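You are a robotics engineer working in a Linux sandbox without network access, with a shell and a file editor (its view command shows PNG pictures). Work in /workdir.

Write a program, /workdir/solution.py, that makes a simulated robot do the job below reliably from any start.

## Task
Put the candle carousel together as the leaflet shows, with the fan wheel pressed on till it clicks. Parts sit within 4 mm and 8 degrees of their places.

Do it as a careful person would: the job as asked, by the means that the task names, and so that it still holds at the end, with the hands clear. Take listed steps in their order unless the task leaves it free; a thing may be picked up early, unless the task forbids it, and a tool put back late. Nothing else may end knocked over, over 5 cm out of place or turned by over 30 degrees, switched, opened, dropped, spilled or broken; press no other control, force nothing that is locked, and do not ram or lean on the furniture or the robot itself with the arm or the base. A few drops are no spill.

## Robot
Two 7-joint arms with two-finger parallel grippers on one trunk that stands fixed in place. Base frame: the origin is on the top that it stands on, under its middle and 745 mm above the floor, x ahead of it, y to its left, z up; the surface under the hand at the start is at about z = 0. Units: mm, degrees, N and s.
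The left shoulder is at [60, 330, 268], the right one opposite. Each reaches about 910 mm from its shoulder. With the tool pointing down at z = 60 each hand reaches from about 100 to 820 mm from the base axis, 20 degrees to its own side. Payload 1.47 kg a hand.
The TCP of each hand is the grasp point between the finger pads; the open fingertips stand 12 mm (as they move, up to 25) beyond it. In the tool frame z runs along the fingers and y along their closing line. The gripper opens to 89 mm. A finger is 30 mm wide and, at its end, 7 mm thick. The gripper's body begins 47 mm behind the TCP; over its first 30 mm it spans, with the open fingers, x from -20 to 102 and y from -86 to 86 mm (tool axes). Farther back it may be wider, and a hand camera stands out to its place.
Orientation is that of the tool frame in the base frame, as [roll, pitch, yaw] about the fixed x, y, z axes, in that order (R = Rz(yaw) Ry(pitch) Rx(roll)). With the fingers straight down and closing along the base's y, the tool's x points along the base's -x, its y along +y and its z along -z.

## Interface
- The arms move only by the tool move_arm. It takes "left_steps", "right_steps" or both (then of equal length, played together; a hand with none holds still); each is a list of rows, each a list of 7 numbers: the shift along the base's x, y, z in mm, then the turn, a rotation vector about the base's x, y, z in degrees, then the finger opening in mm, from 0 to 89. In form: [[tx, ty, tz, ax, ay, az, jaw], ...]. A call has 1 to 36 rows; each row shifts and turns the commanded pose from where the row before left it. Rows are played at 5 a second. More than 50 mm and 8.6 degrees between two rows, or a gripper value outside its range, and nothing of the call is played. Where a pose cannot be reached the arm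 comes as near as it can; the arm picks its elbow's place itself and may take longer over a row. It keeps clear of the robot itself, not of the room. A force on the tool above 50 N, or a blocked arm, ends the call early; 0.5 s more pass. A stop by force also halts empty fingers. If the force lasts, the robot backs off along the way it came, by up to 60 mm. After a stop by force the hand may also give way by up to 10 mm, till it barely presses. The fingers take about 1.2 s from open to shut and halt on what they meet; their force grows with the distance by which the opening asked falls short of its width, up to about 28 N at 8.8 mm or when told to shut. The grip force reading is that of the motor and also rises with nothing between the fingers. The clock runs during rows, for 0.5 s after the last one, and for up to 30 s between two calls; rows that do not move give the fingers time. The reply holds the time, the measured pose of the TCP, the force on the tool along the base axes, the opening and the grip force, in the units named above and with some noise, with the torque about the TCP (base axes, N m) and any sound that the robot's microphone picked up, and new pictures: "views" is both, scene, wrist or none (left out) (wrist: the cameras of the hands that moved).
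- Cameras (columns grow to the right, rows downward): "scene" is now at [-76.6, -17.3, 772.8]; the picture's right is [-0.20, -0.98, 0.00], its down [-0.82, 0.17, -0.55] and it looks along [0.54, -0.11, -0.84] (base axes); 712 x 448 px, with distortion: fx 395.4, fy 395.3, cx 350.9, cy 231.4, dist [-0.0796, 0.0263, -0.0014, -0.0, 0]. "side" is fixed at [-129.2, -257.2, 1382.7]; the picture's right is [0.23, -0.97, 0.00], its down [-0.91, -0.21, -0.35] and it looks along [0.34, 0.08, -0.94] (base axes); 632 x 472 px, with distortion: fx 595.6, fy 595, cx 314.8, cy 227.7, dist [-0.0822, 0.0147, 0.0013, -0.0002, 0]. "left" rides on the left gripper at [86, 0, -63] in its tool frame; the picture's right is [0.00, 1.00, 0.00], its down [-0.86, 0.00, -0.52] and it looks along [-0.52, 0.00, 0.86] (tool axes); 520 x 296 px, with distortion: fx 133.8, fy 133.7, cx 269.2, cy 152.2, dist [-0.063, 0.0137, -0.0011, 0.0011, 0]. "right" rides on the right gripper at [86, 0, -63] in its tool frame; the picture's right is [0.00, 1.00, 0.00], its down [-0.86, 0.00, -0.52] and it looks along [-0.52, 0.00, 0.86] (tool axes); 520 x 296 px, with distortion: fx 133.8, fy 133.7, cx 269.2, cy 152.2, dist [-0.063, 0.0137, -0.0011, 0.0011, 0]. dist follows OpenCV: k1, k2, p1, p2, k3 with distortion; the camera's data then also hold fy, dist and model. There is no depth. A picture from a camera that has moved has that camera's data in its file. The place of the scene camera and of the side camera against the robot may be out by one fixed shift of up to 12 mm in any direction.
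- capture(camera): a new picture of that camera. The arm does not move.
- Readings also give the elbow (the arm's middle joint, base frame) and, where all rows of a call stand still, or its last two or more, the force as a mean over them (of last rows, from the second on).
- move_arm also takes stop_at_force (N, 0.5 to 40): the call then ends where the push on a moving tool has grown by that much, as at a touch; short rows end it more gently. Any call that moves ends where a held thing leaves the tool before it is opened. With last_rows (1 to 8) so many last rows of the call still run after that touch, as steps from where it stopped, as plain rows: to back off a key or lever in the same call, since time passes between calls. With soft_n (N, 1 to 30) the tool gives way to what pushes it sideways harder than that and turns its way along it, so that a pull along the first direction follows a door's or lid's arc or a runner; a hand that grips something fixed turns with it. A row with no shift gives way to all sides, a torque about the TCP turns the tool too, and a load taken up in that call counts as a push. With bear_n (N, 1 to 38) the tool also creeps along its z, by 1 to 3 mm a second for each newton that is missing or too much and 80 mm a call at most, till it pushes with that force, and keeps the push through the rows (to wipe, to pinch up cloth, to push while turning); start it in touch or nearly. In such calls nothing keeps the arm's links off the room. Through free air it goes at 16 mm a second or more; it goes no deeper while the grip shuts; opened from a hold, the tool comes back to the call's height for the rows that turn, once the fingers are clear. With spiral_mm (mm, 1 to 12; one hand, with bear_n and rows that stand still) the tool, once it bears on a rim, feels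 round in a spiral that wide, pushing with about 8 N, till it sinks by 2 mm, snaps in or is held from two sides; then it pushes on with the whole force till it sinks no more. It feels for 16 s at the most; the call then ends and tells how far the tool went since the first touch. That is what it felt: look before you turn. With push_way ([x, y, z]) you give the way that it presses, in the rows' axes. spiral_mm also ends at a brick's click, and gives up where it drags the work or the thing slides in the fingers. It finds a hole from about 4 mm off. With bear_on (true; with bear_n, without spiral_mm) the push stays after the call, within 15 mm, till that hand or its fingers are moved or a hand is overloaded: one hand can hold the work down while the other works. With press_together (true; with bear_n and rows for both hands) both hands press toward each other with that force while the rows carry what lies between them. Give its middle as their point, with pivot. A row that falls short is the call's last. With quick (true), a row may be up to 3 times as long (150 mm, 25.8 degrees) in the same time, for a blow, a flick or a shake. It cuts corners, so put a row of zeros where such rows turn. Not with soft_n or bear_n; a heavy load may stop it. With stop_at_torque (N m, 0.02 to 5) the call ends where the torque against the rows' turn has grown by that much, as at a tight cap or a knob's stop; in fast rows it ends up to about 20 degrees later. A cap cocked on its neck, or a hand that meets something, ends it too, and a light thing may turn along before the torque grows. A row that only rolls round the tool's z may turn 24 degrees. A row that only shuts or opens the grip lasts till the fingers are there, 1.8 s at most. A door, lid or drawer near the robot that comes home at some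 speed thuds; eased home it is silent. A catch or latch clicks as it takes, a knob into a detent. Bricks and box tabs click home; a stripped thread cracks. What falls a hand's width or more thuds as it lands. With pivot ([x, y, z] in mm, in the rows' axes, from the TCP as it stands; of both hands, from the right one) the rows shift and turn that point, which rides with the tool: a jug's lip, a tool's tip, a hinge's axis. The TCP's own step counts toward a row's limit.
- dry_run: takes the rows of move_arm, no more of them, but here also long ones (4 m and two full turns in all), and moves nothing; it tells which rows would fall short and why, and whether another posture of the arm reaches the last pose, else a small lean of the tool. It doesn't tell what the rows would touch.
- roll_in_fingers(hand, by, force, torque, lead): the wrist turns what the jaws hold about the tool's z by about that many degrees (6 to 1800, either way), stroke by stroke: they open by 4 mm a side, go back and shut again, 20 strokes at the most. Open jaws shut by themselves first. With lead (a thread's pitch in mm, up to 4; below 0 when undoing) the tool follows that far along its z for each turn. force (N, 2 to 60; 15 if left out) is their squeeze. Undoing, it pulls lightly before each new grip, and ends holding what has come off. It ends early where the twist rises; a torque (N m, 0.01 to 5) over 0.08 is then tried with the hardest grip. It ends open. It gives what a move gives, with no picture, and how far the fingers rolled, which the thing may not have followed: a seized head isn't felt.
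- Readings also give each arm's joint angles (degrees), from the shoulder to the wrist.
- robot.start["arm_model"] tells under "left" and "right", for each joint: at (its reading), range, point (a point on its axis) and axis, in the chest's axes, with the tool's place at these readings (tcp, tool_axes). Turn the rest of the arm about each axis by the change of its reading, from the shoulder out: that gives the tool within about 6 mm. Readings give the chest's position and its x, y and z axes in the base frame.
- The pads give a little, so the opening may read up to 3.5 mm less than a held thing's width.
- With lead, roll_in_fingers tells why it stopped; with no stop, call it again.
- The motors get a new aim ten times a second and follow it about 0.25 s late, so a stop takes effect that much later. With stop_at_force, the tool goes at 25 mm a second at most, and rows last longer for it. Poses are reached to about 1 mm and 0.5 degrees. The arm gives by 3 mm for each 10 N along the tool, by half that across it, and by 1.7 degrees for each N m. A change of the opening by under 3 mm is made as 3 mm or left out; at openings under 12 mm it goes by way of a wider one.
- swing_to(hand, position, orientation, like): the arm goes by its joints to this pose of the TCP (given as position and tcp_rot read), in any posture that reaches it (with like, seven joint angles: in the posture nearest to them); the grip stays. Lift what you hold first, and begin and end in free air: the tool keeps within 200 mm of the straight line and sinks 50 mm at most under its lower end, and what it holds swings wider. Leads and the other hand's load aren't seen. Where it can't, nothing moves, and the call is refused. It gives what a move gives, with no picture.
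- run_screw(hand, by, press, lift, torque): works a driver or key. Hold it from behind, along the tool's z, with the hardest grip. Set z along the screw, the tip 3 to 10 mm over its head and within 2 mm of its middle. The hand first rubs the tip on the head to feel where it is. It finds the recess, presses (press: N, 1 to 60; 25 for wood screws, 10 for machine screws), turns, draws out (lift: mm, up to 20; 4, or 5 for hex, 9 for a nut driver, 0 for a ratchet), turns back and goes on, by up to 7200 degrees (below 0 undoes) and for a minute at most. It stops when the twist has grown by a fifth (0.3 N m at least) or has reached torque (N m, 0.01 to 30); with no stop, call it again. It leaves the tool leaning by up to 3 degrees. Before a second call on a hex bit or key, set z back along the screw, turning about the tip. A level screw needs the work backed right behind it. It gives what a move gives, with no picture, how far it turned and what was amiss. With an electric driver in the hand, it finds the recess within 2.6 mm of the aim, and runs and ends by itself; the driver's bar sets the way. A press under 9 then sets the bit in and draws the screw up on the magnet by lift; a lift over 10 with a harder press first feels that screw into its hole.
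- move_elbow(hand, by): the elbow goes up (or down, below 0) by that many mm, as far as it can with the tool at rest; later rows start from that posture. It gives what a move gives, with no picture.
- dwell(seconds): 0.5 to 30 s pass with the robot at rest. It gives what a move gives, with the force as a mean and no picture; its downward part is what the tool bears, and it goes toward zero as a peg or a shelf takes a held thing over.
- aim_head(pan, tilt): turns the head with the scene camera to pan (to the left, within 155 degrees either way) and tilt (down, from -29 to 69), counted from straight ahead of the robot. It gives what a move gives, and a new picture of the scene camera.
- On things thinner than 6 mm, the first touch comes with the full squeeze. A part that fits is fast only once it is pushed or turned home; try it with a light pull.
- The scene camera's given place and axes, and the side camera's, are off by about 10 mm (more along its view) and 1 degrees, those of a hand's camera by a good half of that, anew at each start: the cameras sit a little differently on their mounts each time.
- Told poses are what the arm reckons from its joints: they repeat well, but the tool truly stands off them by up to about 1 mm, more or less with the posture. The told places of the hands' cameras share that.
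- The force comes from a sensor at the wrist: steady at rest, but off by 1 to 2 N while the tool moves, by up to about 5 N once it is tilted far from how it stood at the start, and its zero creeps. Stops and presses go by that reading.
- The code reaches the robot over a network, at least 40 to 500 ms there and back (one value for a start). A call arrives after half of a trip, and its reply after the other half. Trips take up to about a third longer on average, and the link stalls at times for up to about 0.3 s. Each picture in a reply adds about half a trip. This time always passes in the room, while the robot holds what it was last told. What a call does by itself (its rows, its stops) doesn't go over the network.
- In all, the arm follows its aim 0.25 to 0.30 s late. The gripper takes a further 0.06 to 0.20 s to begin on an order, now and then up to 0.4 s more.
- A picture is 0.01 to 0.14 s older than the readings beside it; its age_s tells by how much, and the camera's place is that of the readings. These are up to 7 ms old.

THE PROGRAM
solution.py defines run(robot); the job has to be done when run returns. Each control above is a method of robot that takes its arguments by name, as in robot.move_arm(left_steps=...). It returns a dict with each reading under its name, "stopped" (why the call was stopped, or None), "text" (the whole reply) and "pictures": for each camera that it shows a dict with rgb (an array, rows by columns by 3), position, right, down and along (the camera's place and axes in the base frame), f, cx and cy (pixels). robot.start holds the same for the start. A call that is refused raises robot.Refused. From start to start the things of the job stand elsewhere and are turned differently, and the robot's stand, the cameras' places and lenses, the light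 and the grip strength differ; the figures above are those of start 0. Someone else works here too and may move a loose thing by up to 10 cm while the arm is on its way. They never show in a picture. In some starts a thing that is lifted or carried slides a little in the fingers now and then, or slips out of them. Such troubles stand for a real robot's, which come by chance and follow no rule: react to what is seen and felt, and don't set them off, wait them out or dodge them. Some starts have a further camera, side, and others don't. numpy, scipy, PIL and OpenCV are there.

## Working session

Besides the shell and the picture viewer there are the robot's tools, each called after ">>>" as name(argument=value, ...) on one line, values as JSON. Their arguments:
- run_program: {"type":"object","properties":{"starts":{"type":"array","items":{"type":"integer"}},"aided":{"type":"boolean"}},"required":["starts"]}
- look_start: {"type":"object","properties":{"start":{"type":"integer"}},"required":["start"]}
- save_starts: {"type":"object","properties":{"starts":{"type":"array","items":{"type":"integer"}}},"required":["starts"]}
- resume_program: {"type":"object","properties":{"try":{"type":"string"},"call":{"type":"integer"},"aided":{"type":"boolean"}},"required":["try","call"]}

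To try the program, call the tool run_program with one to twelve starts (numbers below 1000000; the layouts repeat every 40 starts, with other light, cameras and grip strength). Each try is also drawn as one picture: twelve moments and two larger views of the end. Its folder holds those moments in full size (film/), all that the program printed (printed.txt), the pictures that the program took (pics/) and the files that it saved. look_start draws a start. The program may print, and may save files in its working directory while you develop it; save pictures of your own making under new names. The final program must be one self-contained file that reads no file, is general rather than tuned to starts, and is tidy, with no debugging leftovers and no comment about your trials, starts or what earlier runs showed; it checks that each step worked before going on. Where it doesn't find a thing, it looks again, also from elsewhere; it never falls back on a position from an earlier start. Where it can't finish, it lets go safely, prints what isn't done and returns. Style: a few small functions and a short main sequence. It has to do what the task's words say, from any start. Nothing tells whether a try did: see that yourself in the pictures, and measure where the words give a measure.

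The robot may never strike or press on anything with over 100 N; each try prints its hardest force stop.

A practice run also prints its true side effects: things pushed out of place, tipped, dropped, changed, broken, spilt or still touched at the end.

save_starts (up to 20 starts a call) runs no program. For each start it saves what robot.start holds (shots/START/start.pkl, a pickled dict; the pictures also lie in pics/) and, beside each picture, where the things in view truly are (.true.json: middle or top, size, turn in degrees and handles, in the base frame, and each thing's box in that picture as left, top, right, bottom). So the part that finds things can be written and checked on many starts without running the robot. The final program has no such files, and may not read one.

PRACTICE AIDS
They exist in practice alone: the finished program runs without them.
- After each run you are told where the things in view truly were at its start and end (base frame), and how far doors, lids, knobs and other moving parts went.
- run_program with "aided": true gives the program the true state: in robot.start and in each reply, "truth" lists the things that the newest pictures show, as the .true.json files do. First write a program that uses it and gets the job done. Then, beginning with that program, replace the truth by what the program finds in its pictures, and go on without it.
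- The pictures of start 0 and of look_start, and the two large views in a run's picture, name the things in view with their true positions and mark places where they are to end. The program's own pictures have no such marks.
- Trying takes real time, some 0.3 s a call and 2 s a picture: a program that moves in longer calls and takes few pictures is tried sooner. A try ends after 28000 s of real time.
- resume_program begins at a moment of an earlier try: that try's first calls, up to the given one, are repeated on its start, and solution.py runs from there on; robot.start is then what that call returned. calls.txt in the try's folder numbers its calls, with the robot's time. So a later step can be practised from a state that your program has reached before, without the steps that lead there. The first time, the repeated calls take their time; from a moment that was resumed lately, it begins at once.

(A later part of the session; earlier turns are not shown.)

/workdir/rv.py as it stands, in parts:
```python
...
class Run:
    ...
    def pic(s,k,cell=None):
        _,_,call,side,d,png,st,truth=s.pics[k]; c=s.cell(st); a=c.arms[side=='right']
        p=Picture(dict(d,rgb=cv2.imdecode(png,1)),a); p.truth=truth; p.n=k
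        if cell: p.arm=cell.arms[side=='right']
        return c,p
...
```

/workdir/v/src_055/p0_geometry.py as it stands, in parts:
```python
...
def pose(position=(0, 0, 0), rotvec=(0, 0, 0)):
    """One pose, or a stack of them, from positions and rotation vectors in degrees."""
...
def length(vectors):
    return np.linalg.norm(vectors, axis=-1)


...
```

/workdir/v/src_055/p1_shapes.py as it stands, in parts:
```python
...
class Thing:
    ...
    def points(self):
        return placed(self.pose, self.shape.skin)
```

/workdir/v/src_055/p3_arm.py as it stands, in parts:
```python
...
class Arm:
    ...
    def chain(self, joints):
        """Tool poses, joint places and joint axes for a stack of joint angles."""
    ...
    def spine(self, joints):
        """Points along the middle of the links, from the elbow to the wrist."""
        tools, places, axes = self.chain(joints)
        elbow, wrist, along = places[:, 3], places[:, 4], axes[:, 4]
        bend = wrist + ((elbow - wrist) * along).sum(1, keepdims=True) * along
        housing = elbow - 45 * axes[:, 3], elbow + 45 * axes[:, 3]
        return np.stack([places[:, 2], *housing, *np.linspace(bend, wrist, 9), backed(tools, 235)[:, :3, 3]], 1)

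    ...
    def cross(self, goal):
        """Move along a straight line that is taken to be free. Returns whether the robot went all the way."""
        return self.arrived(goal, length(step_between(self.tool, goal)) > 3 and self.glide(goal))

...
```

```bash
cd /workdir && cat src/x_dev.py | head -110; cat src/p5_grips.py
```

```text
# ======== development only
import pickle, time, traceback, os
np.set_printoptions(suppress=True,precision=1,linewidth=200)
def ypr(T): return np.r_[T[:3,3],Rotation.from_matrix(T[:3,:3]).as_euler('xyz',degrees=True)]
class Dev: calls=0; pics=0; depth=0; log=None; data=None; t0=time.time(); cell=None; cpu={}
def note(*a):
    Dev.log.write('%4d %4.0f %s%s\n'%(Dev.calls,time.time()-Dev.t0,'  '*Dev.depth,' '.join(map(str,a)))); Dev.log.flush()
def dump(*rec): pickle.dump(rec,Dev.data); Dev.data.flush()
def snap(cell):
    T=lambda L:[(t.kind,t.pose.copy(),t.sure) for t in L]
    return dict(fixed=T(cell.fixed),built=T(cell.built),loose=T(cell.loose),table=cell.table,low=cell.low.copy(),high=cell.high.copy(),
      extra={k:v for k,v in vars(cell).items() if isinstance(v,(bool,int,float))},
      arms=[dict(mount_error=a.mount_error,table_colour=a.table_colour,jaw=a.jaw,tool=a.tool,joints=a.joints,width=a.width,clicks=a.clicks,grip=a.grip and tuple(a.grip),held=cell.loose.index(a.held) if a.held in cell.loose else None) for a in cell.arms])
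def restore(cell,s,live=False):
    for k in('fixed','built','loose'): setattr(cell,k,[Thing(*t) for t in s[k]])
    cell.table=s['table']; cell.set_walls(*s['high'][:2],s['low'][1]); vars(cell).update(s['extra'])
    for a,d in zip(cell.arms,s['arms']):
        vars(a).update({k:v for k,v in d.items() if not(live and k in('tool','joints','width'))}); a.grip=d['grip'] and Grip(*d['grip']); a.held=None if d['held'] is None else cell.loose[d['held']]
class Proxy:
    def __init__(s,r): s.r=r; s.start=r.start; s.Refused=r.Refused
    def __getattr__(s,n):
        def f(**k):
            try: rep=getattr(s.r,n)(**k)
            except s.r.Refused as e: Dev.calls+=1; note('REFUSED',n,e); raise
            Dev.calls+=1; Dev.last=rep
            if time.time()-Dev.t0>CAP: raise RuntimeError('out of time')
            if rep['stopped'] and not(k.get('stop_at_force') and 'left' not in rep['stopped'][5:]): note('stopped:',n,rep['stopped'][:150])
            for l in rep['text'].split('\n'):
                if 'heard' in l or 'leant' in l or 'touch' in l[:60] and not l.startswith('stopped'): note(l)
            dump('call',Dev.calls,n,k,[(rep[x+'_joint angles'],rep[x+'_position'],rep[x+'_tcp_rot']) for x in('left','right')],rep['stopped'],[l for l in rep['text'].split('\n') if ':' not in l])
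            return rep
        return f
def show(v):
    if isinstance(v,Thing): return '%s%s s%.2f'%(v.kind,ypr(v.pose),v.sure)
    if isinstance(v,Arm): return v.side[0].upper()
    if isinstance(v,Step): return v.kind
    if isinstance(v,Choice): g=v.grip; return 'cost %.1f w%.0f tip%s z%s lean %.0f'%(v.cost,g.width,placed(g.tool,np.array([[0,0,tip_reach(g.width)]]))[0],g.tool[:3,2],angle((v.frame@g.tool)[:3,2],-UP))
    if isinstance(v,np.ndarray) and v.shape==(4,4): return str(ypr(v))
    if isinstance(v,(float,np.floating)): return '%.2f'%v
    if isinstance(v,(str,bool)): return str(v)
    if isinstance(v,(list,tuple)) and len(v)<30: return ' '.join(filter(None,map(show,v[-3:] if len(v)>5 and isinstance(v[0],Thing) and v[0].kind=='robot' else v)))
    return ''
def traced(name,state=False,quiet=False):
    g=globals(); f=g[name]
    def w(*a,**k):
        if state: dump('state',name,Dev.calls,Dev.pics,snap(Dev.cell))
        t=time.process_time(); args=show(a)
        if not quiet: note(name,args); Dev.depth+=1
        try: r=f(*a,**k)
        except Trouble as e: note('!!',name,e); raise
        finally: Dev.depth-=not quiet; Dev.cpu[name]=Dev.cpu.get(name,0)+time.process_time()-t
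        if quiet==1 or (not quiet and show(r)): note(name+' '+args if quiet else '','->',show(r))
        return r
    g[name]=w
_pic=Arm.picture
def picture(a):
    p=_pic(a); d=dict(Dev.last['pictures'][a.side]); rgb=d.pop('rgb'); Dev.pics+=1; p.n=Dev.pics
    dump('pic',Dev.pics,Dev.calls,a.side,d,cv2.imencode('.png',np.asarray(rgb,np.uint8))[1],snap(Dev.cell),Dev.last.get('truth')); note('picture',Dev.pics,show(a),ypr(a.tool),versus()); return p
def versus():
    a=Dev.cell.holder()
    if not a or not Dev.last.get('truth'): return ''
    mid=placed(a.held.pose,np.array([[-12*(a.held.kind=='crown'),0,0]])+a.held.shape.middle)[0]
    ts=sorted([t for t in Dev.last['truth'] if a.held.kind in t['name']],key=lambda t:length(t['centre']-mid))
    return 'TRUTH %s tilt %d/%.0f'%((ts[0]['centre']-mid)@a.tool[:3,:3],ts[0]['tilt'],angle(a.held.pose[:3,2],UP)) if ts and a.held.kind!='crown' and length(ts[0]['centre']-mid)<40 else ''
Arm.picture=picture
_fit=fit
def fit(shape,where,views,*a,**k):
    r=_fit(shape,where,views,*a,**k); import sys; who=sys._getframe(1).f_code.co_name
    if who in('take','register','calibrate','look_over'): note('fit',who,step_between(where@pose(shape.middle),r[0]@pose(shape.middle)),'%.2f'%r[1])
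    return r
_hold=Arm.hold
def hold(a,part,where): s=step_between(part.pose@pose(part.shape.middle),where@pose(part.shape.middle)); _hold(a,part,where); note('hold',show(a),'w%.1f'%a.width,(s.reshape(2,3)@a.tool[:3,:3]).ravel(),versus())
Arm.hold=hold
_read=Arm.read
def read(a,reply,aim=np.eye(4)):
    r=_read(a,reply,aim)
    if aim[2,3] and not reply['stopped'] and apart(aim,a.tool)>4: note('SHORT',show(a),step_between(aim,a.tool),a.joints)
    return r
Arm.read=read
_ld=Arm.load
def load(a): r=_ld(a); note('load',a.held.kind,'%.2f'%r,a.tare-a.force); return r
Arm.load=load
_rb=Router.roundabout
def roundabout(s,e,n): t=time.process_time(); r=_rb(s,e,n); note('roundabout',show(s.arm),len(e),len(n),r and len(r[1]),'%.1fs'%(time.process_time()-t)); return r
Router.roundabout=roundabout
_mc=move_carousel
def move_carousel(cell,ref,m): note('carousel by',ref.kind,step_between(ref.pose,m)[[0,1,5]]); _mc(cell,ref,m)
_Cell=Cell
class Cell(_Cell):
    def __init__(s,r): super().__init__(r); Dev.cell=s
_run=run
RESUME=None; CAP=2400
def run(robot):
    Dev.log=open('trace.txt','w'); Dev.data=open('data.pkl','wb'); Dev.t0=time.time()
    for n in('mount','pick_up','hand_over','put_down','hover','press_wheel'): traced(n,True)
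    for n in('survey','calibrate','locate','look_closer','take','insert','confirm','find_parts','shove','feel_peg','push','clear_ground','look_over'): traced(n)
    for n in('find_furniture','plan_pick','lower','measure_held','is_seated','find','levelled','recognise','watchers'): traced(n,quiet=1)
    for n in('travel','close_ups','track','examine'): traced(n,quiet=2)
    if RESUME:
        f=open(RESUME[0],'rb')
        while not((r:=pickle.load(f))[0]=='state' and r[2]==RESUME[1]): pass
        globals()['survey']=lambda cell: restore(cell,r[4],True); Dev.calls=RESUME[1]
        if any(a['clicks'] for a in r[4]['arms']): globals()['press_wheel']=lambda cell: None
    try: _run(Proxy(robot))
    except Exception: note(traceback.format_exc()); print(traceback.format_exc()[-600:])
    note('cpu',{k:round(v) for k,v in Dev.cpu.items()}); print('calls',Dev.calls,'pics',Dev.pics,'real %.0f cpu %.0f'%(time.time()-Dev.t0,time.process_time()),'built',len(Dev.cell.built)-1)


# ---------------------------------------------------------------- steps and grips

# The leaflet's steps: the part, the part that its seats are reckoned from, those seats, and how deep it goes in.
Step = collections.namedtuple('Step', 'kind parent seats depth')
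STEPS = [
    Step('turntable', 'base', ring(0, 4.5, [60]), 13.5),
    Step('fir', 'turntable', ring(FIGURE_RING, DISC_TOP - 8, [240]), 8),
    Step('snowman', 'turntable', ring(FIGURE_RING, DISC_TOP - 8, [0]), 8),
    Step('bell', 'turntable', ring(FIGURE_RING, DISC_TOP - 8, [120]), 8),
    Step('post', 'base', ring(POST_RING, 4.5, [0, 120, 240]), 13.5),
    Step('crown', 'base', ring(0, 128, [0]), 45.5),
    Step('candle', 'base', ring(CANDLE_RING, 4, [60, 180, 300]), 15),
    Step('wheel', 'crown', ring(0, 50, [30]), 10.5),
    Step('vane', 'wheel', ring(VANE_RING, -10, range(0, 360, 60)), 10),
    Step('finial', 'wheel', ring(0, -9, [0]), 9),
]
STEP_OF = {step.kind: step for step in STEPS}
SPINNING = 'turntable', 'fir', 'snowman', 'bell', 'wheel', 'vane', 'finial'
FOLDS = {'turntable': 3, 'crown': 3, 'wheel': 6, 'vane': 1}


def symmetries(kind):
    return turn('z', np.arange(0, 360, 360 / FOLDS.get(kind, 24)))


def pinch(point, width, depth, cost=0, rolls=(0,), yaws=(0,), play=200):
    """A place to pinch a part: the width there, how far the tips go past it, and the tilt that costs 1."""
    return [(pose(point, (roll, 0, 0)) @ turn('z', yaw), width, depth, cost, play) for roll in rolls for yaw in yaws]


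PINCHES = {
    'turntable': pinch((0, 0, 125), 8, 17, yaws=(0, 30, 60, 90), play=20) + pinch((0, 0, 55), 14, 12, 2, yaws=(0, 60)),
    'fir': pinch((0, 0, 31), 21.6, 9) + pinch((0, 0, 44), 16, 9, 1) + pinch((0, 0, 14.5), 26, 9, 1),
    'snowman': pinch((0, 0, 38), 18, 9) + pinch((0, 0, 19), 25, 9, 1),
    'bell': pinch((0, 0, 27), 19, 9) + pinch((0, 0, 10), 26, 9, 1) + pinch((0, 0, 46), 6.6, 6, 2),
    'post': pinch((0, 0, 106), 18, 11) + pinch((0, 0, 70), 16.4, 9, .5) + pinch((0, 0, 35), 17, 9, 1),
    'crown': (pinch((40, 0, -5), 24, 3, yaws=[180], play=15) + pinch((40, 0, -5), 24, 3, .5, play=15)),
    'candle': pinch((0, 0, 56), 14, 7.5) + pinch((0, 0, 20), 14, 7.5, 1),
    'wheel': pinch((0, 0, -7), 60, 7, yaws=[30], play=10) + pinch((0, 0, -20), 24, 4, 1, rolls=[180], play=20),
    'vane': (pinch((22, 0, 16), 10, 3.5, yaws=[180], play=15) + pinch((22, 0, 16), 10, 3.5, 1.5, play=15)
             + pinch((85, 0, 16), 2, -3, 4, (-60, 120), (0, 180), 20) + pinch((47, 0, 16), 13.5, 5, 2, (-90, 90), (0, 180), 15)
             + pinch((-5, 0, 16), 10, 6, 2, [180], (0, 180), 20) + pinch((26, 0, 16), 12, 5, 3, (-90, 90), (0, 180), 15)
             + pinch((26, 0, 16), 15, 6, 4, (-135, -45, 45, 135), (0, 180), 10)),
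    'finial': pinch((0, 0, 32), 17, 8) + pinch((0, 0, 11), 15.6, 8, 1),
}

# A grip: the tool's pose in the part's frame, and how far back the fingers are clear of the part.
Grip = collections.namedtuple('Grip', 'cost tool width standoff')
Choice = collections.namedtuple('Choice', 'cost grip frame joints')
TAKING, LEAVING = 14, 9  # How much wider than a part the fingers open.
PUSHING = 50  # The opening at which one finger pushes a part.
HOVER, LIFT = 18, 45  # How far over its seat a part is measured, and how far it is lifted at first.


@functools.lru_cache(None)
def grips(kind):
    """All the ways to hold a part in which only the pads touch it."""
    shape, found = SHAPES[kind], []
    room = Room(shape.skin[::2])
    for (frame, width, depth, cost, play), tilt in itertools.product(PINCHES[kind], range(-120, 121, 10)):
        for side, short in itertools.product((0, -5, 5, -10, 10), (0, 1.3, 2.6, 4)) if abs(tilt) <= 2 * play else ():
            tool = frame @ pointing_down(0, tilt) @ pose((side, 0, depth - short - tip_reach(width)))
            if room.hand_gap(tool[None], width + TAKING)[0] > 2 and room.hand_gap(tool[None], width + 3)[0] > 0:
                standoff = 55 - local(tool, shape.corners)[:, 2].min()
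                found.append(Grip(cost + (tilt / play) ** 2 + (side / 10) ** 2 + (short / 3.5) ** 2, tool, width, standoff))
    return found


class Station:
    """The poses, of which any will do, in which an arm is to take or leave a part."""

    def __init__(self, arm, room, frames, spare, rise, dislike=lambda tools: 0, floor=0):
        self.arm, self.room, self.frames, self.spare, self.rise = arm, room, frames, spare, rise
        self.dislike, self.floor = dislike, floor

    def rough(self, grip):
        """The least that each pose can cost: by the tool's tilt and its depth under the floor; endless in the table."""
        tools = self.frames @ grip.tool
        corners = np.r_[hand_corners(grip.width), hand_corners(grip.width + self.spare)]
        heights = (tools[:, 2, :3] @ corners.T).min(1) + tools[:, 2, 3]
        costs = (angle(tools[:, :3, 2], -UP) / 45) ** 2 + 3 * (self.floor - heights).clip(0, 2) + self.dislike(tools)
        return np.where(heights > .5, costs + 3 * sum(likeness(tools, setback, 120) for setback in self.arm.setbacks), np.inf)

    def rate(self, grip):
        """The cost of each pose, with the way in and the way out, and the posture for it."""
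        costs, tools = self.rough(grip), self.frames @ grip.tool
        costs[np.argsort(costs)[36:]] = np.inf
        ways = [tools, backed(tools, grip.standoff), raised(tools, self.rise), backed(tools, 18), raised(tools, self.rise / 2)]
        gaps, joints = np.where(np.isfinite(costs), Room.FAR, 0.), np.zeros((len(tools), 7))
        for way, jaw in [(tools, grip.width)] + [(way, grip.width + self.spare) for way in ways]:
            if (free := gaps > 1).any():
                gaps[free] = np.minimum(gaps[free], self.room.hand_gap(way[free], jaw))
        if (free := gaps > 1).any():
            joints[free] = self.arm.reach(tools[free])[0]
            postures, strain = self.arm.follow(np.concatenate([way[free] for way in ways[:3]]), np.tile(joints[free], (3, 1)), 10)
            costs[free] += strain.reshape(3, -1).max(0) / 20
            gaps[free] = np.minimum(gaps[free], self.room.link_gap(self.arm, postures).reshape(3, -1).min(0) - 5)
        return np.where(gaps > 1, costs + ((8 - gaps).clip(0) / 4) ** 2 + (Room.FAR - gaps) / 100, np.inf), joints

    def best(self, grip):
        costs, joints = self.rate(grip)
        return Choice(costs.min(), grip, self.frames[costs.argmin()], joints[costs.argmin()])


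def cheapest(kind, *stations, enough=4, limit=25):
    """Grips that suit all the stations, the cheapest first, each as its choice at the first station."""
    bounds = np.array([grip.cost + sum(np.min(station.rough(grip)) for station in stations) for grip in grips(kind)])
    tools, found = np.array([grip.tool for grip in grips(kind)]), []
    for _ in range(200):
        index = bounds.argmin()
        content = len(found) >= enough and min(each.cost for each in found) < bounds[index] + len(found) / enough
        if content or bounds[index] > limit:
            break
        grip = grips(kind)[index]
        choice = stations[0].best(grip)
        cost = grip.cost + choice.cost
        for station in stations[1:]:
            cost += station.best(grip).cost if np.isfinite(cost) else 0
        found += [choice._replace(cost=cost)] * bool(np.isfinite(cost))
        bounds += min(1.5, (cost - bounds[index]).clip(0) / 3) * likeness(tools, grip.tool, 12)
        bounds[index] = np.inf
    return sorted(found, key=lambda choice: choice.cost)


class Relay:
    """The ways in which an arm can take a part from the other hand and then seat it."""

    def __init__(self, cell, arm, step):
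        self.turns = symmetries(step.kind)
        self.choices = cheapest(step.kind, seat_station(cell, arm, step), enough=20)

    def rough(self, given):
        tips = [placed(grip.tool, np.array([[0, 0, 15]]))[0] for grip in [given] + [each.grip for each in self.choices[:1]]]
        return max(0, 35 - length(tips[0] - tips[-1])) / 10

    def best(self, given):
        """The best grip beside the given one, with those turns of the part that keep the hands apart."""
        hands = np.concatenate([hand_shape(round(given.width + spare)).skin for spare in (0, LEAVING)])
        room, best = Room(placed(given.tool, hands[hands[:, 2] > -130])), Choice(np.inf, None, None, None)
        for choice in self.choices:
            if choice.cost < best.cost:
                tools, gaps = self.turns @ choice.grip.tool, np.full(len(self.turns), 9.)
                for back, spare in ((0, 0), (0, TAKING), (25, TAKING)):
                    if (free := gaps > 2.5).any():
                        gaps[free] = np.minimum(gaps[free], room.hand_gap(backed(tools[free], back), choice.grip.width + spare))
                cost = choice.cost + ((9 - gaps.max()) / 3) ** 2
                if gaps.max() > 2.5 and cost < best.cost:
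                    best = choice._replace(cost=cost, frame=self.turns[gaps > max(2.5, gaps.max() - 1)])
        return best


def free_seats(cell, step):
    seats = [seat for parent in cell.built if parent.kind == step.parent for seat in parent.pose @ step.seats]
    return [seat for seat in seats if not any(thing.kind == step.kind and apart(thing.pose, seat) < 12 for thing in cell.built)]


def seats_under(cell, part):
    """The free seats that a part is seen to sit in: one or none."""
    step, middle = STEP_OF[part.kind], pose(part.shape.middle)

    def holds(seat):
        errors = step_between(seat @ symmetries(step.kind) @ middle, part.pose @ middle)
        return ((length(errors[:, :3]) < 3.5) & (length(errors[:, 3:5]) < 6) & (abs(errors[:, 5]) < 8)).any()

    return [seat for seat in free_seats(cell, step) if part.sure > .15 and holds(seat)]


def seat_station(cell, arm, step, but=None):
    """Where to leave a part. It is best held near its peg, with the camera outside the carousel and low down."""
    axis = cell.part('base').pose[:2, 3]
    frames = np.concatenate([seat @ symmetries(step.kind) for seat in free_seats(cell, step)])

    def dislike(tools):
        outside = length(tools[:, :2, 3] + EYE[0] * tools[:, :2, 0] - axis) - length(tools[:, :2, 3] - axis)
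        lever = length(tools[:, :2, 3] + 15 * tools[:, :2, 2] - frames[:, :2, 3])
        return 1.5 * (tools[:, 2, 0] + .3).clip(0) + (EYE[0] - outside) / 400 + (lever - 50).clip(0)

    return Station(arm, cell.room(arm, but), frames, LEAVING, step.depth + HOVER, dislike)


def pick_station(cell, arm, part):
    """Where to take a part. A vane may be taken a little askew: the fingers roll it as they shut."""
    frames, askew = part.pose @ symmetries(part.kind), 0
    if part.kind == 'vane':
        rolls = np.array([0, -12, 12, -24, 24])
        frames, askew = part.pose @ pose((0, 0, 16)) @ turn('x', rolls) @ pose((0, 0, -16)), (rolls / 15) ** 2
    elif part.kind == 'crown':
        frames = np.r_[frames, frames @ pose((0, 0, -10), (180, 0, 0))]
    elif part.kind not in FOLDS:
        frames = frames @ turn('z', bearing(part.pose[2]))
    bottom = part.points()[:, 2].min()
    return Station(arm, cell.room(arm, part), frames, TAKING, LIFT, lambda tools: askew, (bottom + 2) * (bottom > 5))


def plan_pick(cell, part, step):
    """The grip and the arm for a part: one that also seats it, else one for passing it on, else any."""
    sources = [pick_station(cell, arm, part) for arm in cell.arms if arm.sign * (part.middle()[1] - cell.middle()) > -260]
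    sequels = [(0, lambda arm: [seat_station(cell, arm, step, part)]),
               (3, lambda arm: [Relay(cell, arm.other, step)]),
               (12, lambda arm: [])]
    plans = []
    for extra, sequel in sequels:
        for source in sources:
            limit = min([25] + [cost for cost, _, _ in plans]) - extra
            if limit > 4 * bool(extra):
                choices = cheapest(part.kind, source, *sequel(source.arm), limit=limit)
                plans += [(choice.cost + extra, choice, source.arm) for choice in choices]
    if not plans:
        raise Trouble(f'there is no room to grip the {part.kind}')
    return min(plans, key=lambda plan: plan[0])[1:]
```

```bash
cd /workdir && cat src/p7_work.py; ls runs/055_start275/film; grep -n "leant" -r runs/*/trace.txt | cut -c1-150
```

```text
# ---------------------------------------------------------------- handling

def take(cell, arm, part, choice):
    """Shut the fingers on a part, after a last look at it."""
    grip, tool, planned = choice.grip, choice.frame @ choice.grip.tool, part.pose
    arm.set_jaw(min(arm.jaw, grip.width + TAKING))
    travel(cell, arm, backed(tool, grip.standoff), choice.joints)
    arm.set_jaw(grip.width + TAKING)
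    pictures, slack = [arm.picture()], (4, 4, .3, .3, .3, 3)
    if arm.other.held:
        pictures, slack = pictures + [arm.other.picture()], (4, 4, 4, 6, 6, 6)
        measure_held(cell, arm.other, pictures)
    where, score = fit(part.shape, part.pose, cell.views(pictures, part), (5, 4, 3, 2, 2, 1.5), slack)
    if score < .2 or length(step_between(planned, where) * [1, 1, 1, .6, .6, .6]) > 10:
        raise Trouble(f'the {part.kind} is not where it was')
    tool = where @ inverse(planned) @ tool
    arm.approach(backed(tool, grip.standoff - 22))
    arm.glide(tool, pace=3, stop_at_force=5)
    if apart(arm.tool, tool) < 3.5:
        arm.set_jaw(0)
    if arm.jaw or not -5 < arm.width - grip.width < 5:
        width = arm.width
        arm.set_jaw(grip.width + TAKING)
        arm.glide(backed(tool, grip.standoff), pace=10)
        raise Trouble(f'the fingers missed the {part.kind}: they stood at {width:.0f} mm')
    arm.grip = grip._replace(width=max(arm.width, grip.width - 1.5))
    arm.hold(part, tool @ inverse(grip.tool))


def let_go(arm):
    """Open the fingers and draw them off the part."""
    arm.held = None
    arm.set_jaw(arm.grip.width + LEAVING + 1)
    arm.glide(backed(arm.aim, arm.grip.standoff), pace=10)


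def ways_into_the_open(cell, part):
    """Shifts along the table that take a part away from the things beside it, the best first."""
    points, around = CHANCE.choice(part.points(), 150), np.concatenate([thing.points() for thing in cell.things(part)])
    plan = Room(around[around[:, 2] > points[:, 2].min() + 4] * FLAT, (120, cell.low[1], -np.inf), cell.high)
    shifts = np.concatenate([ring(distance, 0, range(0, 360, 15))[:, :3, 3] for distance in range(40, 250, 40)])
    shifts = shifts @ cell.part('rack').pose[:3, :3].T
    gaps = plan.gap((points * FLAT + np.linspace(0, shifts, 25)[:, :, None])[..., None, :])
    merits = gaps.mean(2) + gaps.min(2) - 200 * np.maximum.accumulate((gaps < 3).mean(2))
    gains = merits[-1] - merits[0] - length(shifts) / 10
    return shifts[np.argsort(-gains)[:min(20, (gains > 0).sum())]]


def pushes(arm, room, part, shift, count=4000):
    """Poses with one fingertip just behind a part, for pushing it by this shift: the tools, their postures and their costs."""
    way, own, quarters = unit(shift), Room(part.points()), CHANCE.integers(4, size=count)
    tips = CHANCE.choice(part.points(), count) - 16 * way - 3 * UP + CHANCE.uniform(-12, 12, (count, 3)) * FLAT
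    fingers = pose(tips, CHANCE.normal(0, 15, (count, 3)) * FLAT) @ pointing_down(bearing(way) + 90 * quarters)
    tools = fingers @ pose((0, CHANCE.choice([-1, 1]) * (PUSHING / 2 + 3), -tip_reach(PUSHING)))
    costs = abs(np.cross(tips - part.middle(), way)[:, 2]) / 8 - quarters % 2
    behind = (placed(tools, hand_corners(PUSHING))[..., 2].min(1) > 2) & (own.hand_gap(tools, PUSHING) > 3)
    bites = sum(own.hand_gap(shifted(tools[behind], 12 * way + height * UP), PUSHING) == 0 for height in (2.5, 5, 8))
    tools, costs = tools[behind][bites > 0], (costs[behind] - bites)[bites > 0]
    if not len(tools):
        return [], [], []
    joints, strain = arm.reach(tools)
    last, end_strain = arm.follow(shifted(tools, shift), joints, 10)
    gaps = [room.hand_gap(shifted(tools, done), PUSHING) for done in np.linspace(0, shift, int(length(shift) / 25) + 2)]
    gaps += [room.hand_gap(shifted(tools, end + height * UP), PUSHING) - 3 for end in (0, shift) for height in (18, 35)]
    gaps = np.min([*gaps, room.link_gap(arm, joints), room.link_gap(arm, last)], 0)
    return tools, joints, np.where(gaps > 1.5, costs + (strain + end_strain) / 40 - gaps.clip(0, 6) / 2, np.inf)


def push(arm, part, tool, shift):
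    """Lower a finger behind a part, push the part along, and lift the finger."""
    if arm.glide(tool, pace=3, stop_at_force=4):
        arm.glide(raised(tool, 35), pace=10)
        return
    arm.glide(shifted(tool, shift), pace=5, stop_at_force=6)
    part.pose = shifted(part.pose, (arm.tool - tool)[:3, 3] * FLAT)
    arm.glide(shifted(arm.aim, 35 * UP - 4 * unit(shift)), pace=10)


def shove(cell, part):
    """Push a part that is hemmed in into the open. One that stands upright is left alone at first."""
    arm = cell.nearer_arm(part.middle())
    if angle(part.pose[:3, 2], UP) < 20 and len(arm.setbacks) < 2:
        return
    for shift in ways_into_the_open(cell, part):
        tools, joints, costs = pushes(arm, cell.room(arm, part), part, shift)
        if min(costs, default=np.inf) < 2:
            park(cell, arm.other)
            arm.set_jaw(PUSHING)
            if (best := visit(cell, arm, raised(tools, 35), joints, costs)) is not None:
                return push(arm, part, tools[best], shift)


def pick_up(cell, part, step):
    """Take a part and lift it. If it sticks, or brings along what it stands in, it is set back."""
    try:
        choice, arm = plan_pick(cell, part, step)
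        park(cell, arm.other)
        take(cell, arm, part, choice)
    except Trouble:
        shove(cell, part)
        raise
    taken = arm.aim
    if arm.glide(raised(taken, LIFT), pace=4, stop_at_force=12) or arm.load() > 1.5:
        arm.glide(taken, pace=4, stop_at_force=12)
        let_go(arm)
        raise Trouble(f'the {part.kind} is stuck')


def random_frames(arm, tilts, low, high, count=3000):
    """Poses of a held part with the tool in a box, tilted toward the other arm's side."""
    heading, tilt, yaw = CHANCE.uniform((-130, tilts[0], 0), (-50, tilts[1], 360), (count, 3)).T
    tools = pose(CHANCE.uniform(low, high, (count, 3))) @ turn('z', arm.sign * heading) @ turn('y', -tilt) @ pointing_down(yaw)
    return tools @ inverse(arm.grip.tool)


def meetings(cell, giver, choice):
    """Places for the hands to meet, off the carousel: the giver's poses and postures, their costs, and the taker's choices."""
    taker, part = giver.other, giver.held
    frames = random_frames(giver, (10, 95), (170, cell.middle() - 330, 170), (480, cell.middle() + 330, 340))
    turns = choice.frame[CHANCE.choice(len(choice.frame), len(frames))]
    gives, takes = frames @ giver.grip.tool, frames @ turns @ choice.grip.tool
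    near = (1 - length(frames[:, :2, 3] - cell.part('base').pose[:2, 3]) / 220).clip(0)
    shared = 2 * near + frames[:, 2, 3] / 200 + taker.sign * takes[:, 1, 2]
    leans = (angle(gives[:, :3, 2], -UP) / 45) ** 2 + (angle(takes[:, :3, 2], -UP) / 45) ** 2
    best = np.argsort(shared + leans)[:250]
    best = best[np.argsort(shared[best] + leans[best] + (giver.reach(gives[best])[1] + taker.reach(takes[best])[1]) / 20)[:36]]
    giving, postures = Station(giver, cell.room(giver), frames[best], LEAVING, LIFT).rate(giver.grip)
    taking, joints = Station(taker, cell.room(taker), (frames @ turns)[best], TAKING, LIFT).rate(choice.grip)
    crowded = cell.room(giver).gap(placed(frames[best], part.shape.skin[::5])) < 30
    choices = [choice._replace(frame=frame, joints=posture) for frame, posture in zip((frames @ turns)[best], joints)]
    return gives[best], postures, shared[best] + giving + taking + 9 * crowded, choices


def hand_over(cell, giver, step):
    """Pass the part to the other hand, which takes it so that it can be seated. If it cannot, the part is laid down."""
    taker, part = giver.other, giver.held
    choice = Relay(cell, taker, step).best(giver.grip)
    if choice.grip is None:
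        put_down(cell, giver)
        raise Trouble(f'the other hand cannot take the {part.kind}')
    park(cell, taker)
    tools, postures, costs, choices = meetings(cell, giver, choice)
    meeting = visit(cell, giver, tools, postures, costs)
    if meeting is None:
        raise Trouble('there is no place for the hands to meet')
    take(cell, taker, part, choices[meeting])
    let_go(giver)
    park(cell, giver)


def put_down(cell, arm):
    """Lay the held part on its side on a free spot of the table, or lower it where it is if there is none."""
    shape, room = arm.held.shape, cell.room(arm)
    frames = random_frames(arm, (-45, 45), (130, cell.low[1] + 170, 0), (500, cell.high[1] - 170, 0))
    frames[:, 2, 3] += 2 - placed(frames, shape.corners[::3])[..., 2].min(1)
    middles = placed(frames, shape.middle[None])[:, 0]
    dislike = middles[:, 2] / 10 - 3 * abs(frames[:, 2, 1]) + (shape.radius + 60 - room.tree.query(middles)[0]).clip(0) / 10
    costs, joints = Station(arm, room, frames, LEAVING, LIFT, lambda tools: dislike).rate(arm.grip)
    attempt(park, cell, arm.other)
    visit(cell, arm, raised(frames @ arm.grip.tool, LIFT), joints, costs)
    arm.glide(raised(arm.aim, -lowest(arm, arm.aim) - 5), pace=2.5, stop_at_force=4)
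    let_go(arm)


# ---------------------------------------------------------------- seating

def pecks(tool):
    """Offsets at which to feel for a hole, the likeliest first. The hand's camera is least sure along its own view."""
    grid = np.array([(1.8 * (i + j % 2 / 2), 1.5 * j, 0) for i in range(-4, 5) for j in range(-2, 3)])
    return placed(turn('z', bearing(tool[:3, 1]) + 90), grid[np.argsort(length(grid * (1, 1.7, 0)))])


def hover(cell, arm, step):
    """Bring the held part over a free seat. Returns the seat and the arms that see it, or None if the grip will not do."""
    for _ in range(4):
        choice = seat_station(cell, arm, step, arm.held).best(arm.grip)
        if choice.cost > 9:
            return None
        seated = choice.frame @ arm.grip.tool
        go(cell, arm, raised(seated, step.depth + HOVER), choice.joints)
        arms = watchers(cell, arm, raised(choice.frame, step.depth)[:3, 3], seated)
        seat = sight(cell, arms, step, choice.frame)
        if length(step_between(raised(seat, step.depth + HOVER), arm.held.pose)) < 8:
            return seat, arms
    raise Trouble(f'the {step.kind} does not come to rest over its seat')


def sight(cell, arms, step, seat):
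    """Measure the first arm's part against its seat. Returns the seat."""
    pictures, parent = [arm.picture() for arm in arms], cell.part(step.parent)
    seat = inverse(parent.pose) @ seat
    track(cell, step.parent, pictures)
    seat = parent.pose @ seat
    if max([register(cell, picture, parent, raised(seat, step.depth)[:3, 3]) for picture in pictures]) < .22:
        raise Trouble(f'the {step.parent} is not seen in its place')
    measure_held(cell, arms[0], pictures)
    return seat


def lower(arm, seat, depth):
    """Lower the held part till it rests; once it is in, give way to the hole. Returns its height over the seat."""
    part = arm.held
    arm.glide(raised(arm.aim, seat[2, 3] - 3 - part.pose[2, 3]), pace=1, stop_at_force=3)
    height = part.pose[2, 3] - seat[2, 3]
    if height > depth + 1.5:  # It has met the rim early, so it sits lower in the fingers than was thought.
        arm.hold(part, raised(part.pose, depth - height))
    elif 1.5 < height < depth - 1:
        arm.play(np.zeros((12, 6)), bear_n=5, soft_n=1.5, push_way=[0, 0, -1])
    return part.pose[2, 3] - seat[2, 3]


def feel_peg(arm, seat, depth):
    """A vane looks much the same either way up. If its peg points down, it touches the hub beside the socket."""
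    beside = seat @ pose((6, 0, 0)) @ arm.grip.tool
    arm.approach(raised(beside, depth + HOVER - 6))
    touched = arm.glide(raised(beside, 3), pace=1.5, stop_at_force=3)
    arm.glide(raised(beside, depth + HOVER - 6), pace=10)
    if not touched:
        arm.hold(arm.held, arm.held.pose @ pose((0, 0, 32), (180, 0, 0)))
        raise Trouble('the vane is upside down')


def insert(cell, arms, step, seat):
    """Feel the held part into its seat, with a new look whenever some pecks have failed."""
    arm = arms[0]
    for count in (1, 7, 23):
        clearance = HOVER - 6
        for offset in pecks(arm.tool)[:count]:
            arm.approach(shifted(seat, offset + (step.depth + clearance) * UP) @ arm.grip.tool)
            height, clearance = lower(arm, seat, step.depth), 4
            if height < min(step.depth / 2 - 1, 4):
                return
            arm.glide(raised(arm.aim, step.depth + clearance - height), pace=10)
        arm.glide(raised(seat, step.depth + HOVER) @ arm.grip.tool)
        seat = sight(cell, arms, step, seat)
    raise Trouble(f'the {step.kind} does not go in')


def is_seated(cell, part):
    """Count a part as built if it sits in one of its seats."""
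    for seat in seats_under(cell, part):
        cell.loose.remove(part)
        cell.built.append(Thing(part.kind, seat))
        return True
    return False


def confirm(cell, arms, step, part):
    """Look at a part that was just let go. If it is not clearly seated, it is the next to get a closer look."""
    pictures = [arm.picture() for arm in arms]
    track(cell, step.parent, pictures)
    cell.loose.remove(part)
    seen = recognise(cell, part.kind, part.pose, cell.views(pictures))
    cell.loose.insert(0, seen)
    if not (len(arms) > 1 and is_seated(cell, seen)):
        cell.loose[0] = part


def mount(cell, step):
    """One go at putting a part into its place, from wherever the last go has left things."""
    if not cell.holder():
        part = locate(cell, step.kind)
        if is_seated(cell, part):
            return
        pick_up(cell, part, step)
    for _ in range(3):
        arm, part = cell.holder(), cell.holder().held
        if ready := hover(cell, arm, step):
            seat, arms = ready
            if step.kind == 'vane':
                feel_peg(arm, seat, step.depth)
            insert(cell, arms, step, seat)
            let_go(arm)
            return confirm(cell, arms, step, part)
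        hand_over(cell, arm, step)
    raise Trouble(f'no hand can seat the {step.kind}')


def press_wheel(cell):
    """Press on the hub with shut fingers until the wheel clicks."""
    arm = cell.nearer_arm(cell.part('wheel').middle())
    on_hub = pointing_down(-90 * arm.sign) @ pose((0, 0, -tip_reach(0)))
    go(cell, arm, shifted(on_hub, cell.part('wheel').pose[:3, 3] + 40 * UP))
    arm.set_jaw(0)
    track(cell, 'wheel', [arm.picture()])
    hub = shifted(on_hub, cell.part('wheel').pose[:3, 3])
    arm.approach(raised(hub, 8))
    arm.rest()
    zero, clicks = arm.force, arm.clicks
    arm.glide(raised(hub, -5), pace=1.5, stop_at_force=4)
    for _ in range(30):
        if arm.clicks > clicks or (arm.force - zero)[2] > 38:
            break
        drift = .6 * step_between(arm.tool, hub)[:2]
        arm.play([[*drift, -1.5, 0, 0, 0], np.zeros(6), np.zeros(6)])
    arm.glide(raised(hub, 15), pace=3)
    arm.glide(raised(hub, 50))
    if arm.clicks == clicks:
        raise Trouble('the wheel did not click')


# ---------------------------------------------------------------- the job

def clear_ground(cell):
    """Move the finial away if it is where the vanes would leave no room to grip it. Lying, it needs more room."""
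    def overhung(part):
        return length((part.middle() - cell.part('base').middle())[:2]) < 165 - 43 * part.pose[2, 2]

    if not cell.holder() and any(part.kind in TWINS and overhung(part) for part in cell.loose):
        if overhung(finial := locate(cell, 'finial')):
            pick_up(cell, finial, STEP_OF['finial'])
    if cell.holder():
        put_down(cell, cell.holder())


def look_over(cell):
    """Look at the finished carousel. A vane that is not seen in its seat counts as loose again."""
    pictures = close_ups(cell, cell.part('wheel'))
    if not pictures:
        raise Trouble('no hand gets a last view of the carousel')
    track(cell, 'wheel', pictures)
    for vane in [thing for thing in cell.built if thing.kind == 'vane']:
        if fit(vane.shape, vane.pose, cell.views(pictures, vane), (3, 2, 1.5), (1, 1, 1, 2, 2, 4))[1] < .2:
            cell.built.remove(vane)
            cell.loose.insert(0, vane)


def assemble(cell, step):
    """Do one step of the leaflet. A part that keeps giving trouble is put down and taken anew."""
    if step.kind == 'vane':
        attempt(clear_ground, cell, tries=5)
    troubles = 0
    for _ in range(2 * len(step.seats) + 16):
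        if not free_seats(cell, step):
            break
        worked = attempt(mount, cell, step)
        for arm in cell.arms:
            arm.setbacks = [] if worked else arm.setbacks + [arm.goal]
        troubles = troubles + 1 if cell.holder() else 0
        if troubles > 2:
            attempt(put_down, cell, cell.holder())
    return not free_seats(cell, step) and (step.kind != 'wheel' or attempt(press_wheel, cell, tries=3))


def build(cell, steps):
    """Do the steps in their order. Returns those that are not done."""
    return list(itertools.dropwhile(lambda step: assemble(cell, step), steps))


def run(robot):
    cell = Cell(robot)
    undone = build(cell, STEPS) if attempt(survey, cell, tries=2) else STEPS
    if not undone:
        attempt(look_over, cell)
        undone = build(cell, STEPS[-2:])
    if cell.holder():
        attempt(put_down, cell, cell.holder())
    for arm in cell.arms:
        attempt(park, cell, arm)
    print('Not done: ' + ', '.join(step.kind for step in undone) if undone else 'The carousel is complete.')
00_0s.png
01_45s.png
02_102s.png
03_184s.png
04_284s.png
05_439s.png
06_676s.png
07_879s.png
08_1083s.png
09_1268s.png
10_1560s.png
11_1841s.png
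runs/043_start234/trace.txt:53:  95  291     the left forearm leant on something, up to 36 N
runs/046_start259/trace.txt:3:   2    2   the left upper arm leant on something, up to 301 N
runs/055_start275/trace.txt:610: 640  831       the left forearm leant on something, up to 15 N
runs/055_start275/trace.txt:612: 641  833       the left forearm leant on something, up to 14 N
```

```bash
cd /workdir && export OMP_NUM_THREADS=1 && cat > a70.py <<'E'
from rv import *
r=Run('055_start275')
for c in r.calls:
    if 631<=c[1]<=643:
        k=c[3]; print(c[1],c[2],{a:(len(b) if a.endswith('steps') else b) for a,b in k.items() if a not in('like','orientation','position')},np.array(c[4][0][0]),np.array(c[4][0][1]),c[5],c[6][:3])
c,p=r.pic(125)
L,R=c.arms
print('walls',c.low,c.high)
for t in c.fixed+c.built+c.loose: print(t.kind,t.pose[:3,3].round())
for call in (637,639,640,641):
    cc=[x for x in r.calls if x[1]==call][0]
    jl,jr=np.array(cc[4][0][0]),np.array(cc[4][1][0])
    sp=L.spine(jl[None])[0]
    print(call,'spine',sp.round())
    for t in c.fixed+c.built:
        d=cdist(sp,t.points()).min(1)
        if d.min()<110: print('  ',t.kind,t.pose[:3,3].round(),d.round())
    print('  other',cdist(sp,R.spine(jr[None])[0]).min(1).round())
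E
python a70.py
```

```text
631 move_arm {'right_steps': 5} [-10.1 -47.9  -0.3 126.5  -0.2 101.6 -10.4] [270.1 369.5 399.9] None []
632 move_arm {'left_steps': 3} [-10.1 -47.9  -0.3 126.5  -0.2 101.6 -10.4] [270.  369.5 399.9] None []
633 swing_to {'hand': 'left'} [  5.  -13.5   0.5 103.   24.8  89.7  29.7] [451.6 187.7 422.6] None []
634 swing_to {'hand': 'left'} [20.8 20.9  1.1 79.8 49.2 77.5 70. ] [556.8 -51.1 369.3] None []
635 swing_to {'hand': 'left'} [ 37.5  55.6  -0.2  55.9  74.6  66.3 110.1] [ 547.2 -278.7  226.3] None []
636 move_arm {'left_steps': 4} [39.7 47.7  4.9 80.8 82.8 56.2 92.4] [ 465.6 -279.7  144.2] None []
637 move_arm {'left_steps': 2, 'views': 'wrist'} [39.8 47.8  4.8 80.6 82.6 56.2 92.6] [ 465.5 -280.7  144.3] None []
638 move_arm {'right_steps': 2, 'views': 'wrist'} [39.8 47.8  4.8 80.6 82.6 56.2 92.6] [ 465.6 -280.6  144.2] None []
639 move_arm {'left_steps': 2} [40.5 51.   5.9 77.7 83.9 55.1 91.4] [ 460.7 -297.6  132.8] None []
640 move_arm {'left_steps': 7, 'stop_at_force': 5} [43.2 53.1  4.4 74.1 85.2 54.4 92.3] [ 458.1 -316.6  132.9] None ['the left forearm leant on something, up to 15 N']
641 move_arm {'left_steps': 5} [39.9 48.6  4.2 81.2 84.5 57.3 90.1] [ 463.7 -277.7  134. ] None ['the left forearm leant on something, up to 14 N']
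642 move_arm {'left_steps': 4} [ 36.9  55.1   0.9  57.   74.6  66.4 109. ] [ 544.1 -277.6  226.8] None []
643 swing_to {'hand': 'left'} [20.4 20.7  1.3 80.3 49.7 77.8 68.9] [554.2 -50.6 368.5] None []
walls [-900. -690.   -6.] [ 740.  570. 2000.]
robot [0. 0. 0.]
rack [ 409. -450.   -0.]
tray [399. 193.  -0.]
leaflet [543. -60.  -0.]
stand [543. -60.  -0.]
base [388. -70.  -0.]
turntable [388. -70.   4.]
fir [404. -96.  25.]
snowman [402. -43.  25.]
bell [357. -70.  25.]
post [452. -70.   4.]
post [ 355. -125.    4.]
post [356. -14.   5.]
crown [388. -70. 128.]
candle [ 429. -142.    4.]
candle [430.   2.   4.]
candle [305. -69.   4.]
wheel [388. -70. 178.]
vane [371. -80. 168.]
vane [ 571. -420.    5.]
vane [ 482. -525.    4.]
vane [ 430. -488.    4.]
vane [ 548. -472.    6.]
finial [160.  -1.   5.]
vane [ 431. -340.   97.]
637 spine [[227. 191. 465.]
 [221. 132. 429.]
 [282. 198. 423.]
 [289. 135. 487.]
 [312. 111. 460.]
 [336.  87. 434.]
 [359.  62. 407.]
 [383.  38. 381.]
 [406.  14. 354.]
 [429. -10. 328.]
 [453. -34. 301.]
 [476. -58. 275.]
 [538. -76. 233.]]
   wheel [388. -70. 178.] [375. 320. 332. 349. 312. 275. 240. 208. 178. 150. 124. 100. 103.]
  other [520. 473. 555. 488. 483. 482. 485. 492. 487. 476. 464. 455. 476.]
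639 spine [[233. 182. 452.]
 [224. 124. 415.]
 [286. 189. 408.]
 [293. 126. 472.]
 [315. 101. 446.]
 [338.  76. 419.]
 [360.  52. 392.]
 [383.  27. 366.]
 [405.   2. 339.]
 [428. -23. 313.]
 [450. -48. 286.]
 [473. -73. 260.]
 [534. -90. 217.]]
   wheel [388. -70. 178.] [359. 304. 314. 332. 294. 258. 223. 191. 162. 135. 108.  84.  93.]
  other [517. 471. 552. 485. 481. 480. 483. 490. 478. 466. 453. 444. 467.]
640 spine [[ 231.  169.  444.]
 [ 219.  114.  405.]
 [ 283.  176.  399.]
 [ 286.  114.  464.]
 [ 309.   88.  438.]
 [ 332.   63.  412.]
 [ 354.   37.  386.]
 [ 377.   12.  361.]
 [ 400.  -14.  335.]
 [ 422.  -40.  309.]
 [ 445.  -65.  283.]
 [ 468.  -91.  257.]
 [ 530. -109.  216.]]
   wheel [388. -70. 178.] [346. 293. 300. 321. 283. 247. 214. 184. 157. 131. 105.  82.  92.]
  other [506. 464. 543. 473. 469. 468. 472. 476. 463. 450. 436. 427. 451.]
641 spine [[229. 189. 462.]
 [223. 131. 425.]
 [283. 197. 420.]
 [292. 132. 482.]
 [315. 109. 455.]
 [338.  86. 427.]
 [361.  62. 400.]
 [384.  39. 373.]
 [407.  15. 345.]
 [431.  -8. 318.]
 [454. -32. 291.]
 [477. -55. 264.]
 [538. -72. 219.]]
   wheel [388. -70. 178.] [371. 315. 329. 343. 305. 268. 233. 200. 169. 141. 113.  90.  95.]
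  other [520. 474. 555. 488. 484. 485. 489. 496. 491. 480. 469. 461. 483.]
```

```bash
cd /workdir && export OMP_NUM_THREADS=1 && cat >> a70.py <<'E'
print(L.pivots.round(),L.axes.round(2),L.zero)
for call in (639,640,641):
    cc=[x for x in r.calls if x[1]==call][0]
    jl=np.array(cc[4][0][0]); tools,places,axes=L.chain(jl[None]); places=places[0]; axes=axes[0]
    print(call,'places',places[3:].round(),'axes',axes[3:].round(2),'tool',tools[0,:3,3].round(),cc[4][0][1])
    F=np.array([axes[4],axes[5],np.cross(axes[4],axes[5])])
    for t in c.fixed+c.built:
        P=t.points(); d=length(P-places[4]); 
        if d.min()<150:
            k=np.argsort(d)[:1]; print('  ',t.kind,P[k].round(),((P[k]-places[4])@F.T).round())
E
python a70.py | tail -32; sed -n 45,60p runs/043_start234/trace.txt | cut -c1-200
```

```text
 [-0.5  0.6  0.6]
 [-0.4  0.5 -0.8]
 [ 0.3  0.9  0.4]] tool [ 462. -298.  133.] [460.7, -297.6, 132.8]
   turntable [[392. -69. 163.]] [[-15. 110.  58.]]
   post [[453. -70. 131.]] [[-68. 110.  13.]]
   crown [[464. -72. 128.]] [[-76. 107.   6.]]
   wheel [[452. -75. 178.]] [[-41.  72.  18.]]
   vane [[378. -81. 190.]] [[ 2. 90. 76.]]
640 places [[ 251.  145.  402.]
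 [ 468.  -91.  257.]
 [ 468.  -91.  257.]
 [ 504. -184.  186.]] axes [[ 0.7  0.7 -0.1]
 [-0.5  0.6  0.6]
 [-0.4  0.5 -0.8]
 [ 0.3  0.9  0.4]] tool [ 459. -317.  133.] [458.1, -316.6, 132.9]
   turntable [[392. -69. 163.]] [[ -4. 115.  43.]]
   post [[453. -70. 131.]] [[-56. 116.  -2.]]
   crown [[464. -82. 128.]] [[-71. 109.  -2.]]
   wheel [[450. -86. 178.]] [[-36.  73.  11.]]
   vane [[378. -81. 190.]] [[12. 94. 61.]]
641 places [[ 253.  164.  422.]
 [ 477.  -55.  264.]
 [ 477.  -55.  264.]
 [ 511. -147.  189.]] axes [[ 0.7  0.7 -0.1]
 [-0.5  0.6  0.6]
 [-0.4  0.5 -0.8]
 [ 0.3  0.9  0.4]] tool [ 464. -278.  134.] [463.7, -277.7, 134.0]
   turntable [[392. -69. 163.]] [[-25. 107.  73.]]
   post [[453. -70. 131.]] [[-80. 105.  30.]]
   crown [[464. -58. 128.]] [[-81. 108.  14.]]
   wheel [[451. -58. 178.]] [[-42.  76.  23.]]
   vane [[378. -81. 190.]] [[-8. 87. 91.]]
  78  272   pick_up turntable[420.3 130.3   6.2   0.   -0.  -60.1] s0.61 turntable
  78  274     plan_pick turntable[420.3 130.3   6.2   0.   -0.  -60.1] s0.61 turntable -> cost 0.6 w8 tip[  0.  -0. 108.] z[ 0. -0. -1.] lean 0 R
  80  276     take R turntable[420.3 130.3   6.2   0.   -0.  -60.1] s0.61 cost 0.6 w8 tip[  0.  -0. 108.] z[ 0. -0. -1.] lean 0
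  84  279       picture 23 R [ 420.2  129.8  219.9 -179.8    0.2   59.9] 
  84  280       fit take [ 0.2 -0.  -0.  -0.  -0.   0.1] 0.55
  88  283       hold R w8.0 [   0.1    0.2    0.    -0.4   -0.2 -120.1] 
  89  285   hover R turntable
  95  291     stopped: move_arm stopped in row 1 (left hand): the arm was blocked; the commanded pose is now the measured one
  95  291     the left forearm leant on something, up to 36 N
  95  291     !! travel the left hand was held up: stopped in row 1 (left hand): the arm was blocked; the commanded pose is now the measured one
  95  291     !! watchers the left hand was held up: stopped in row 1 (left hand): the arm was blocked; the commanded pose is now the measured one
  95  291     !! hover the left hand was held up: stopped in row 1 (left hand): the arm was blocked; the commanded pose is now the measured one
  95  291   !! mount the left hand was held up: stopped in row 1 (left hand): the arm was blocked; the commanded pose is now the measured one
  95  291 mount turntable
  95  291   hover R turntable
 102  297     watchers R [ 331.8  -54.2  136.5 -179.9    0.2  -62.1] -> R L
```

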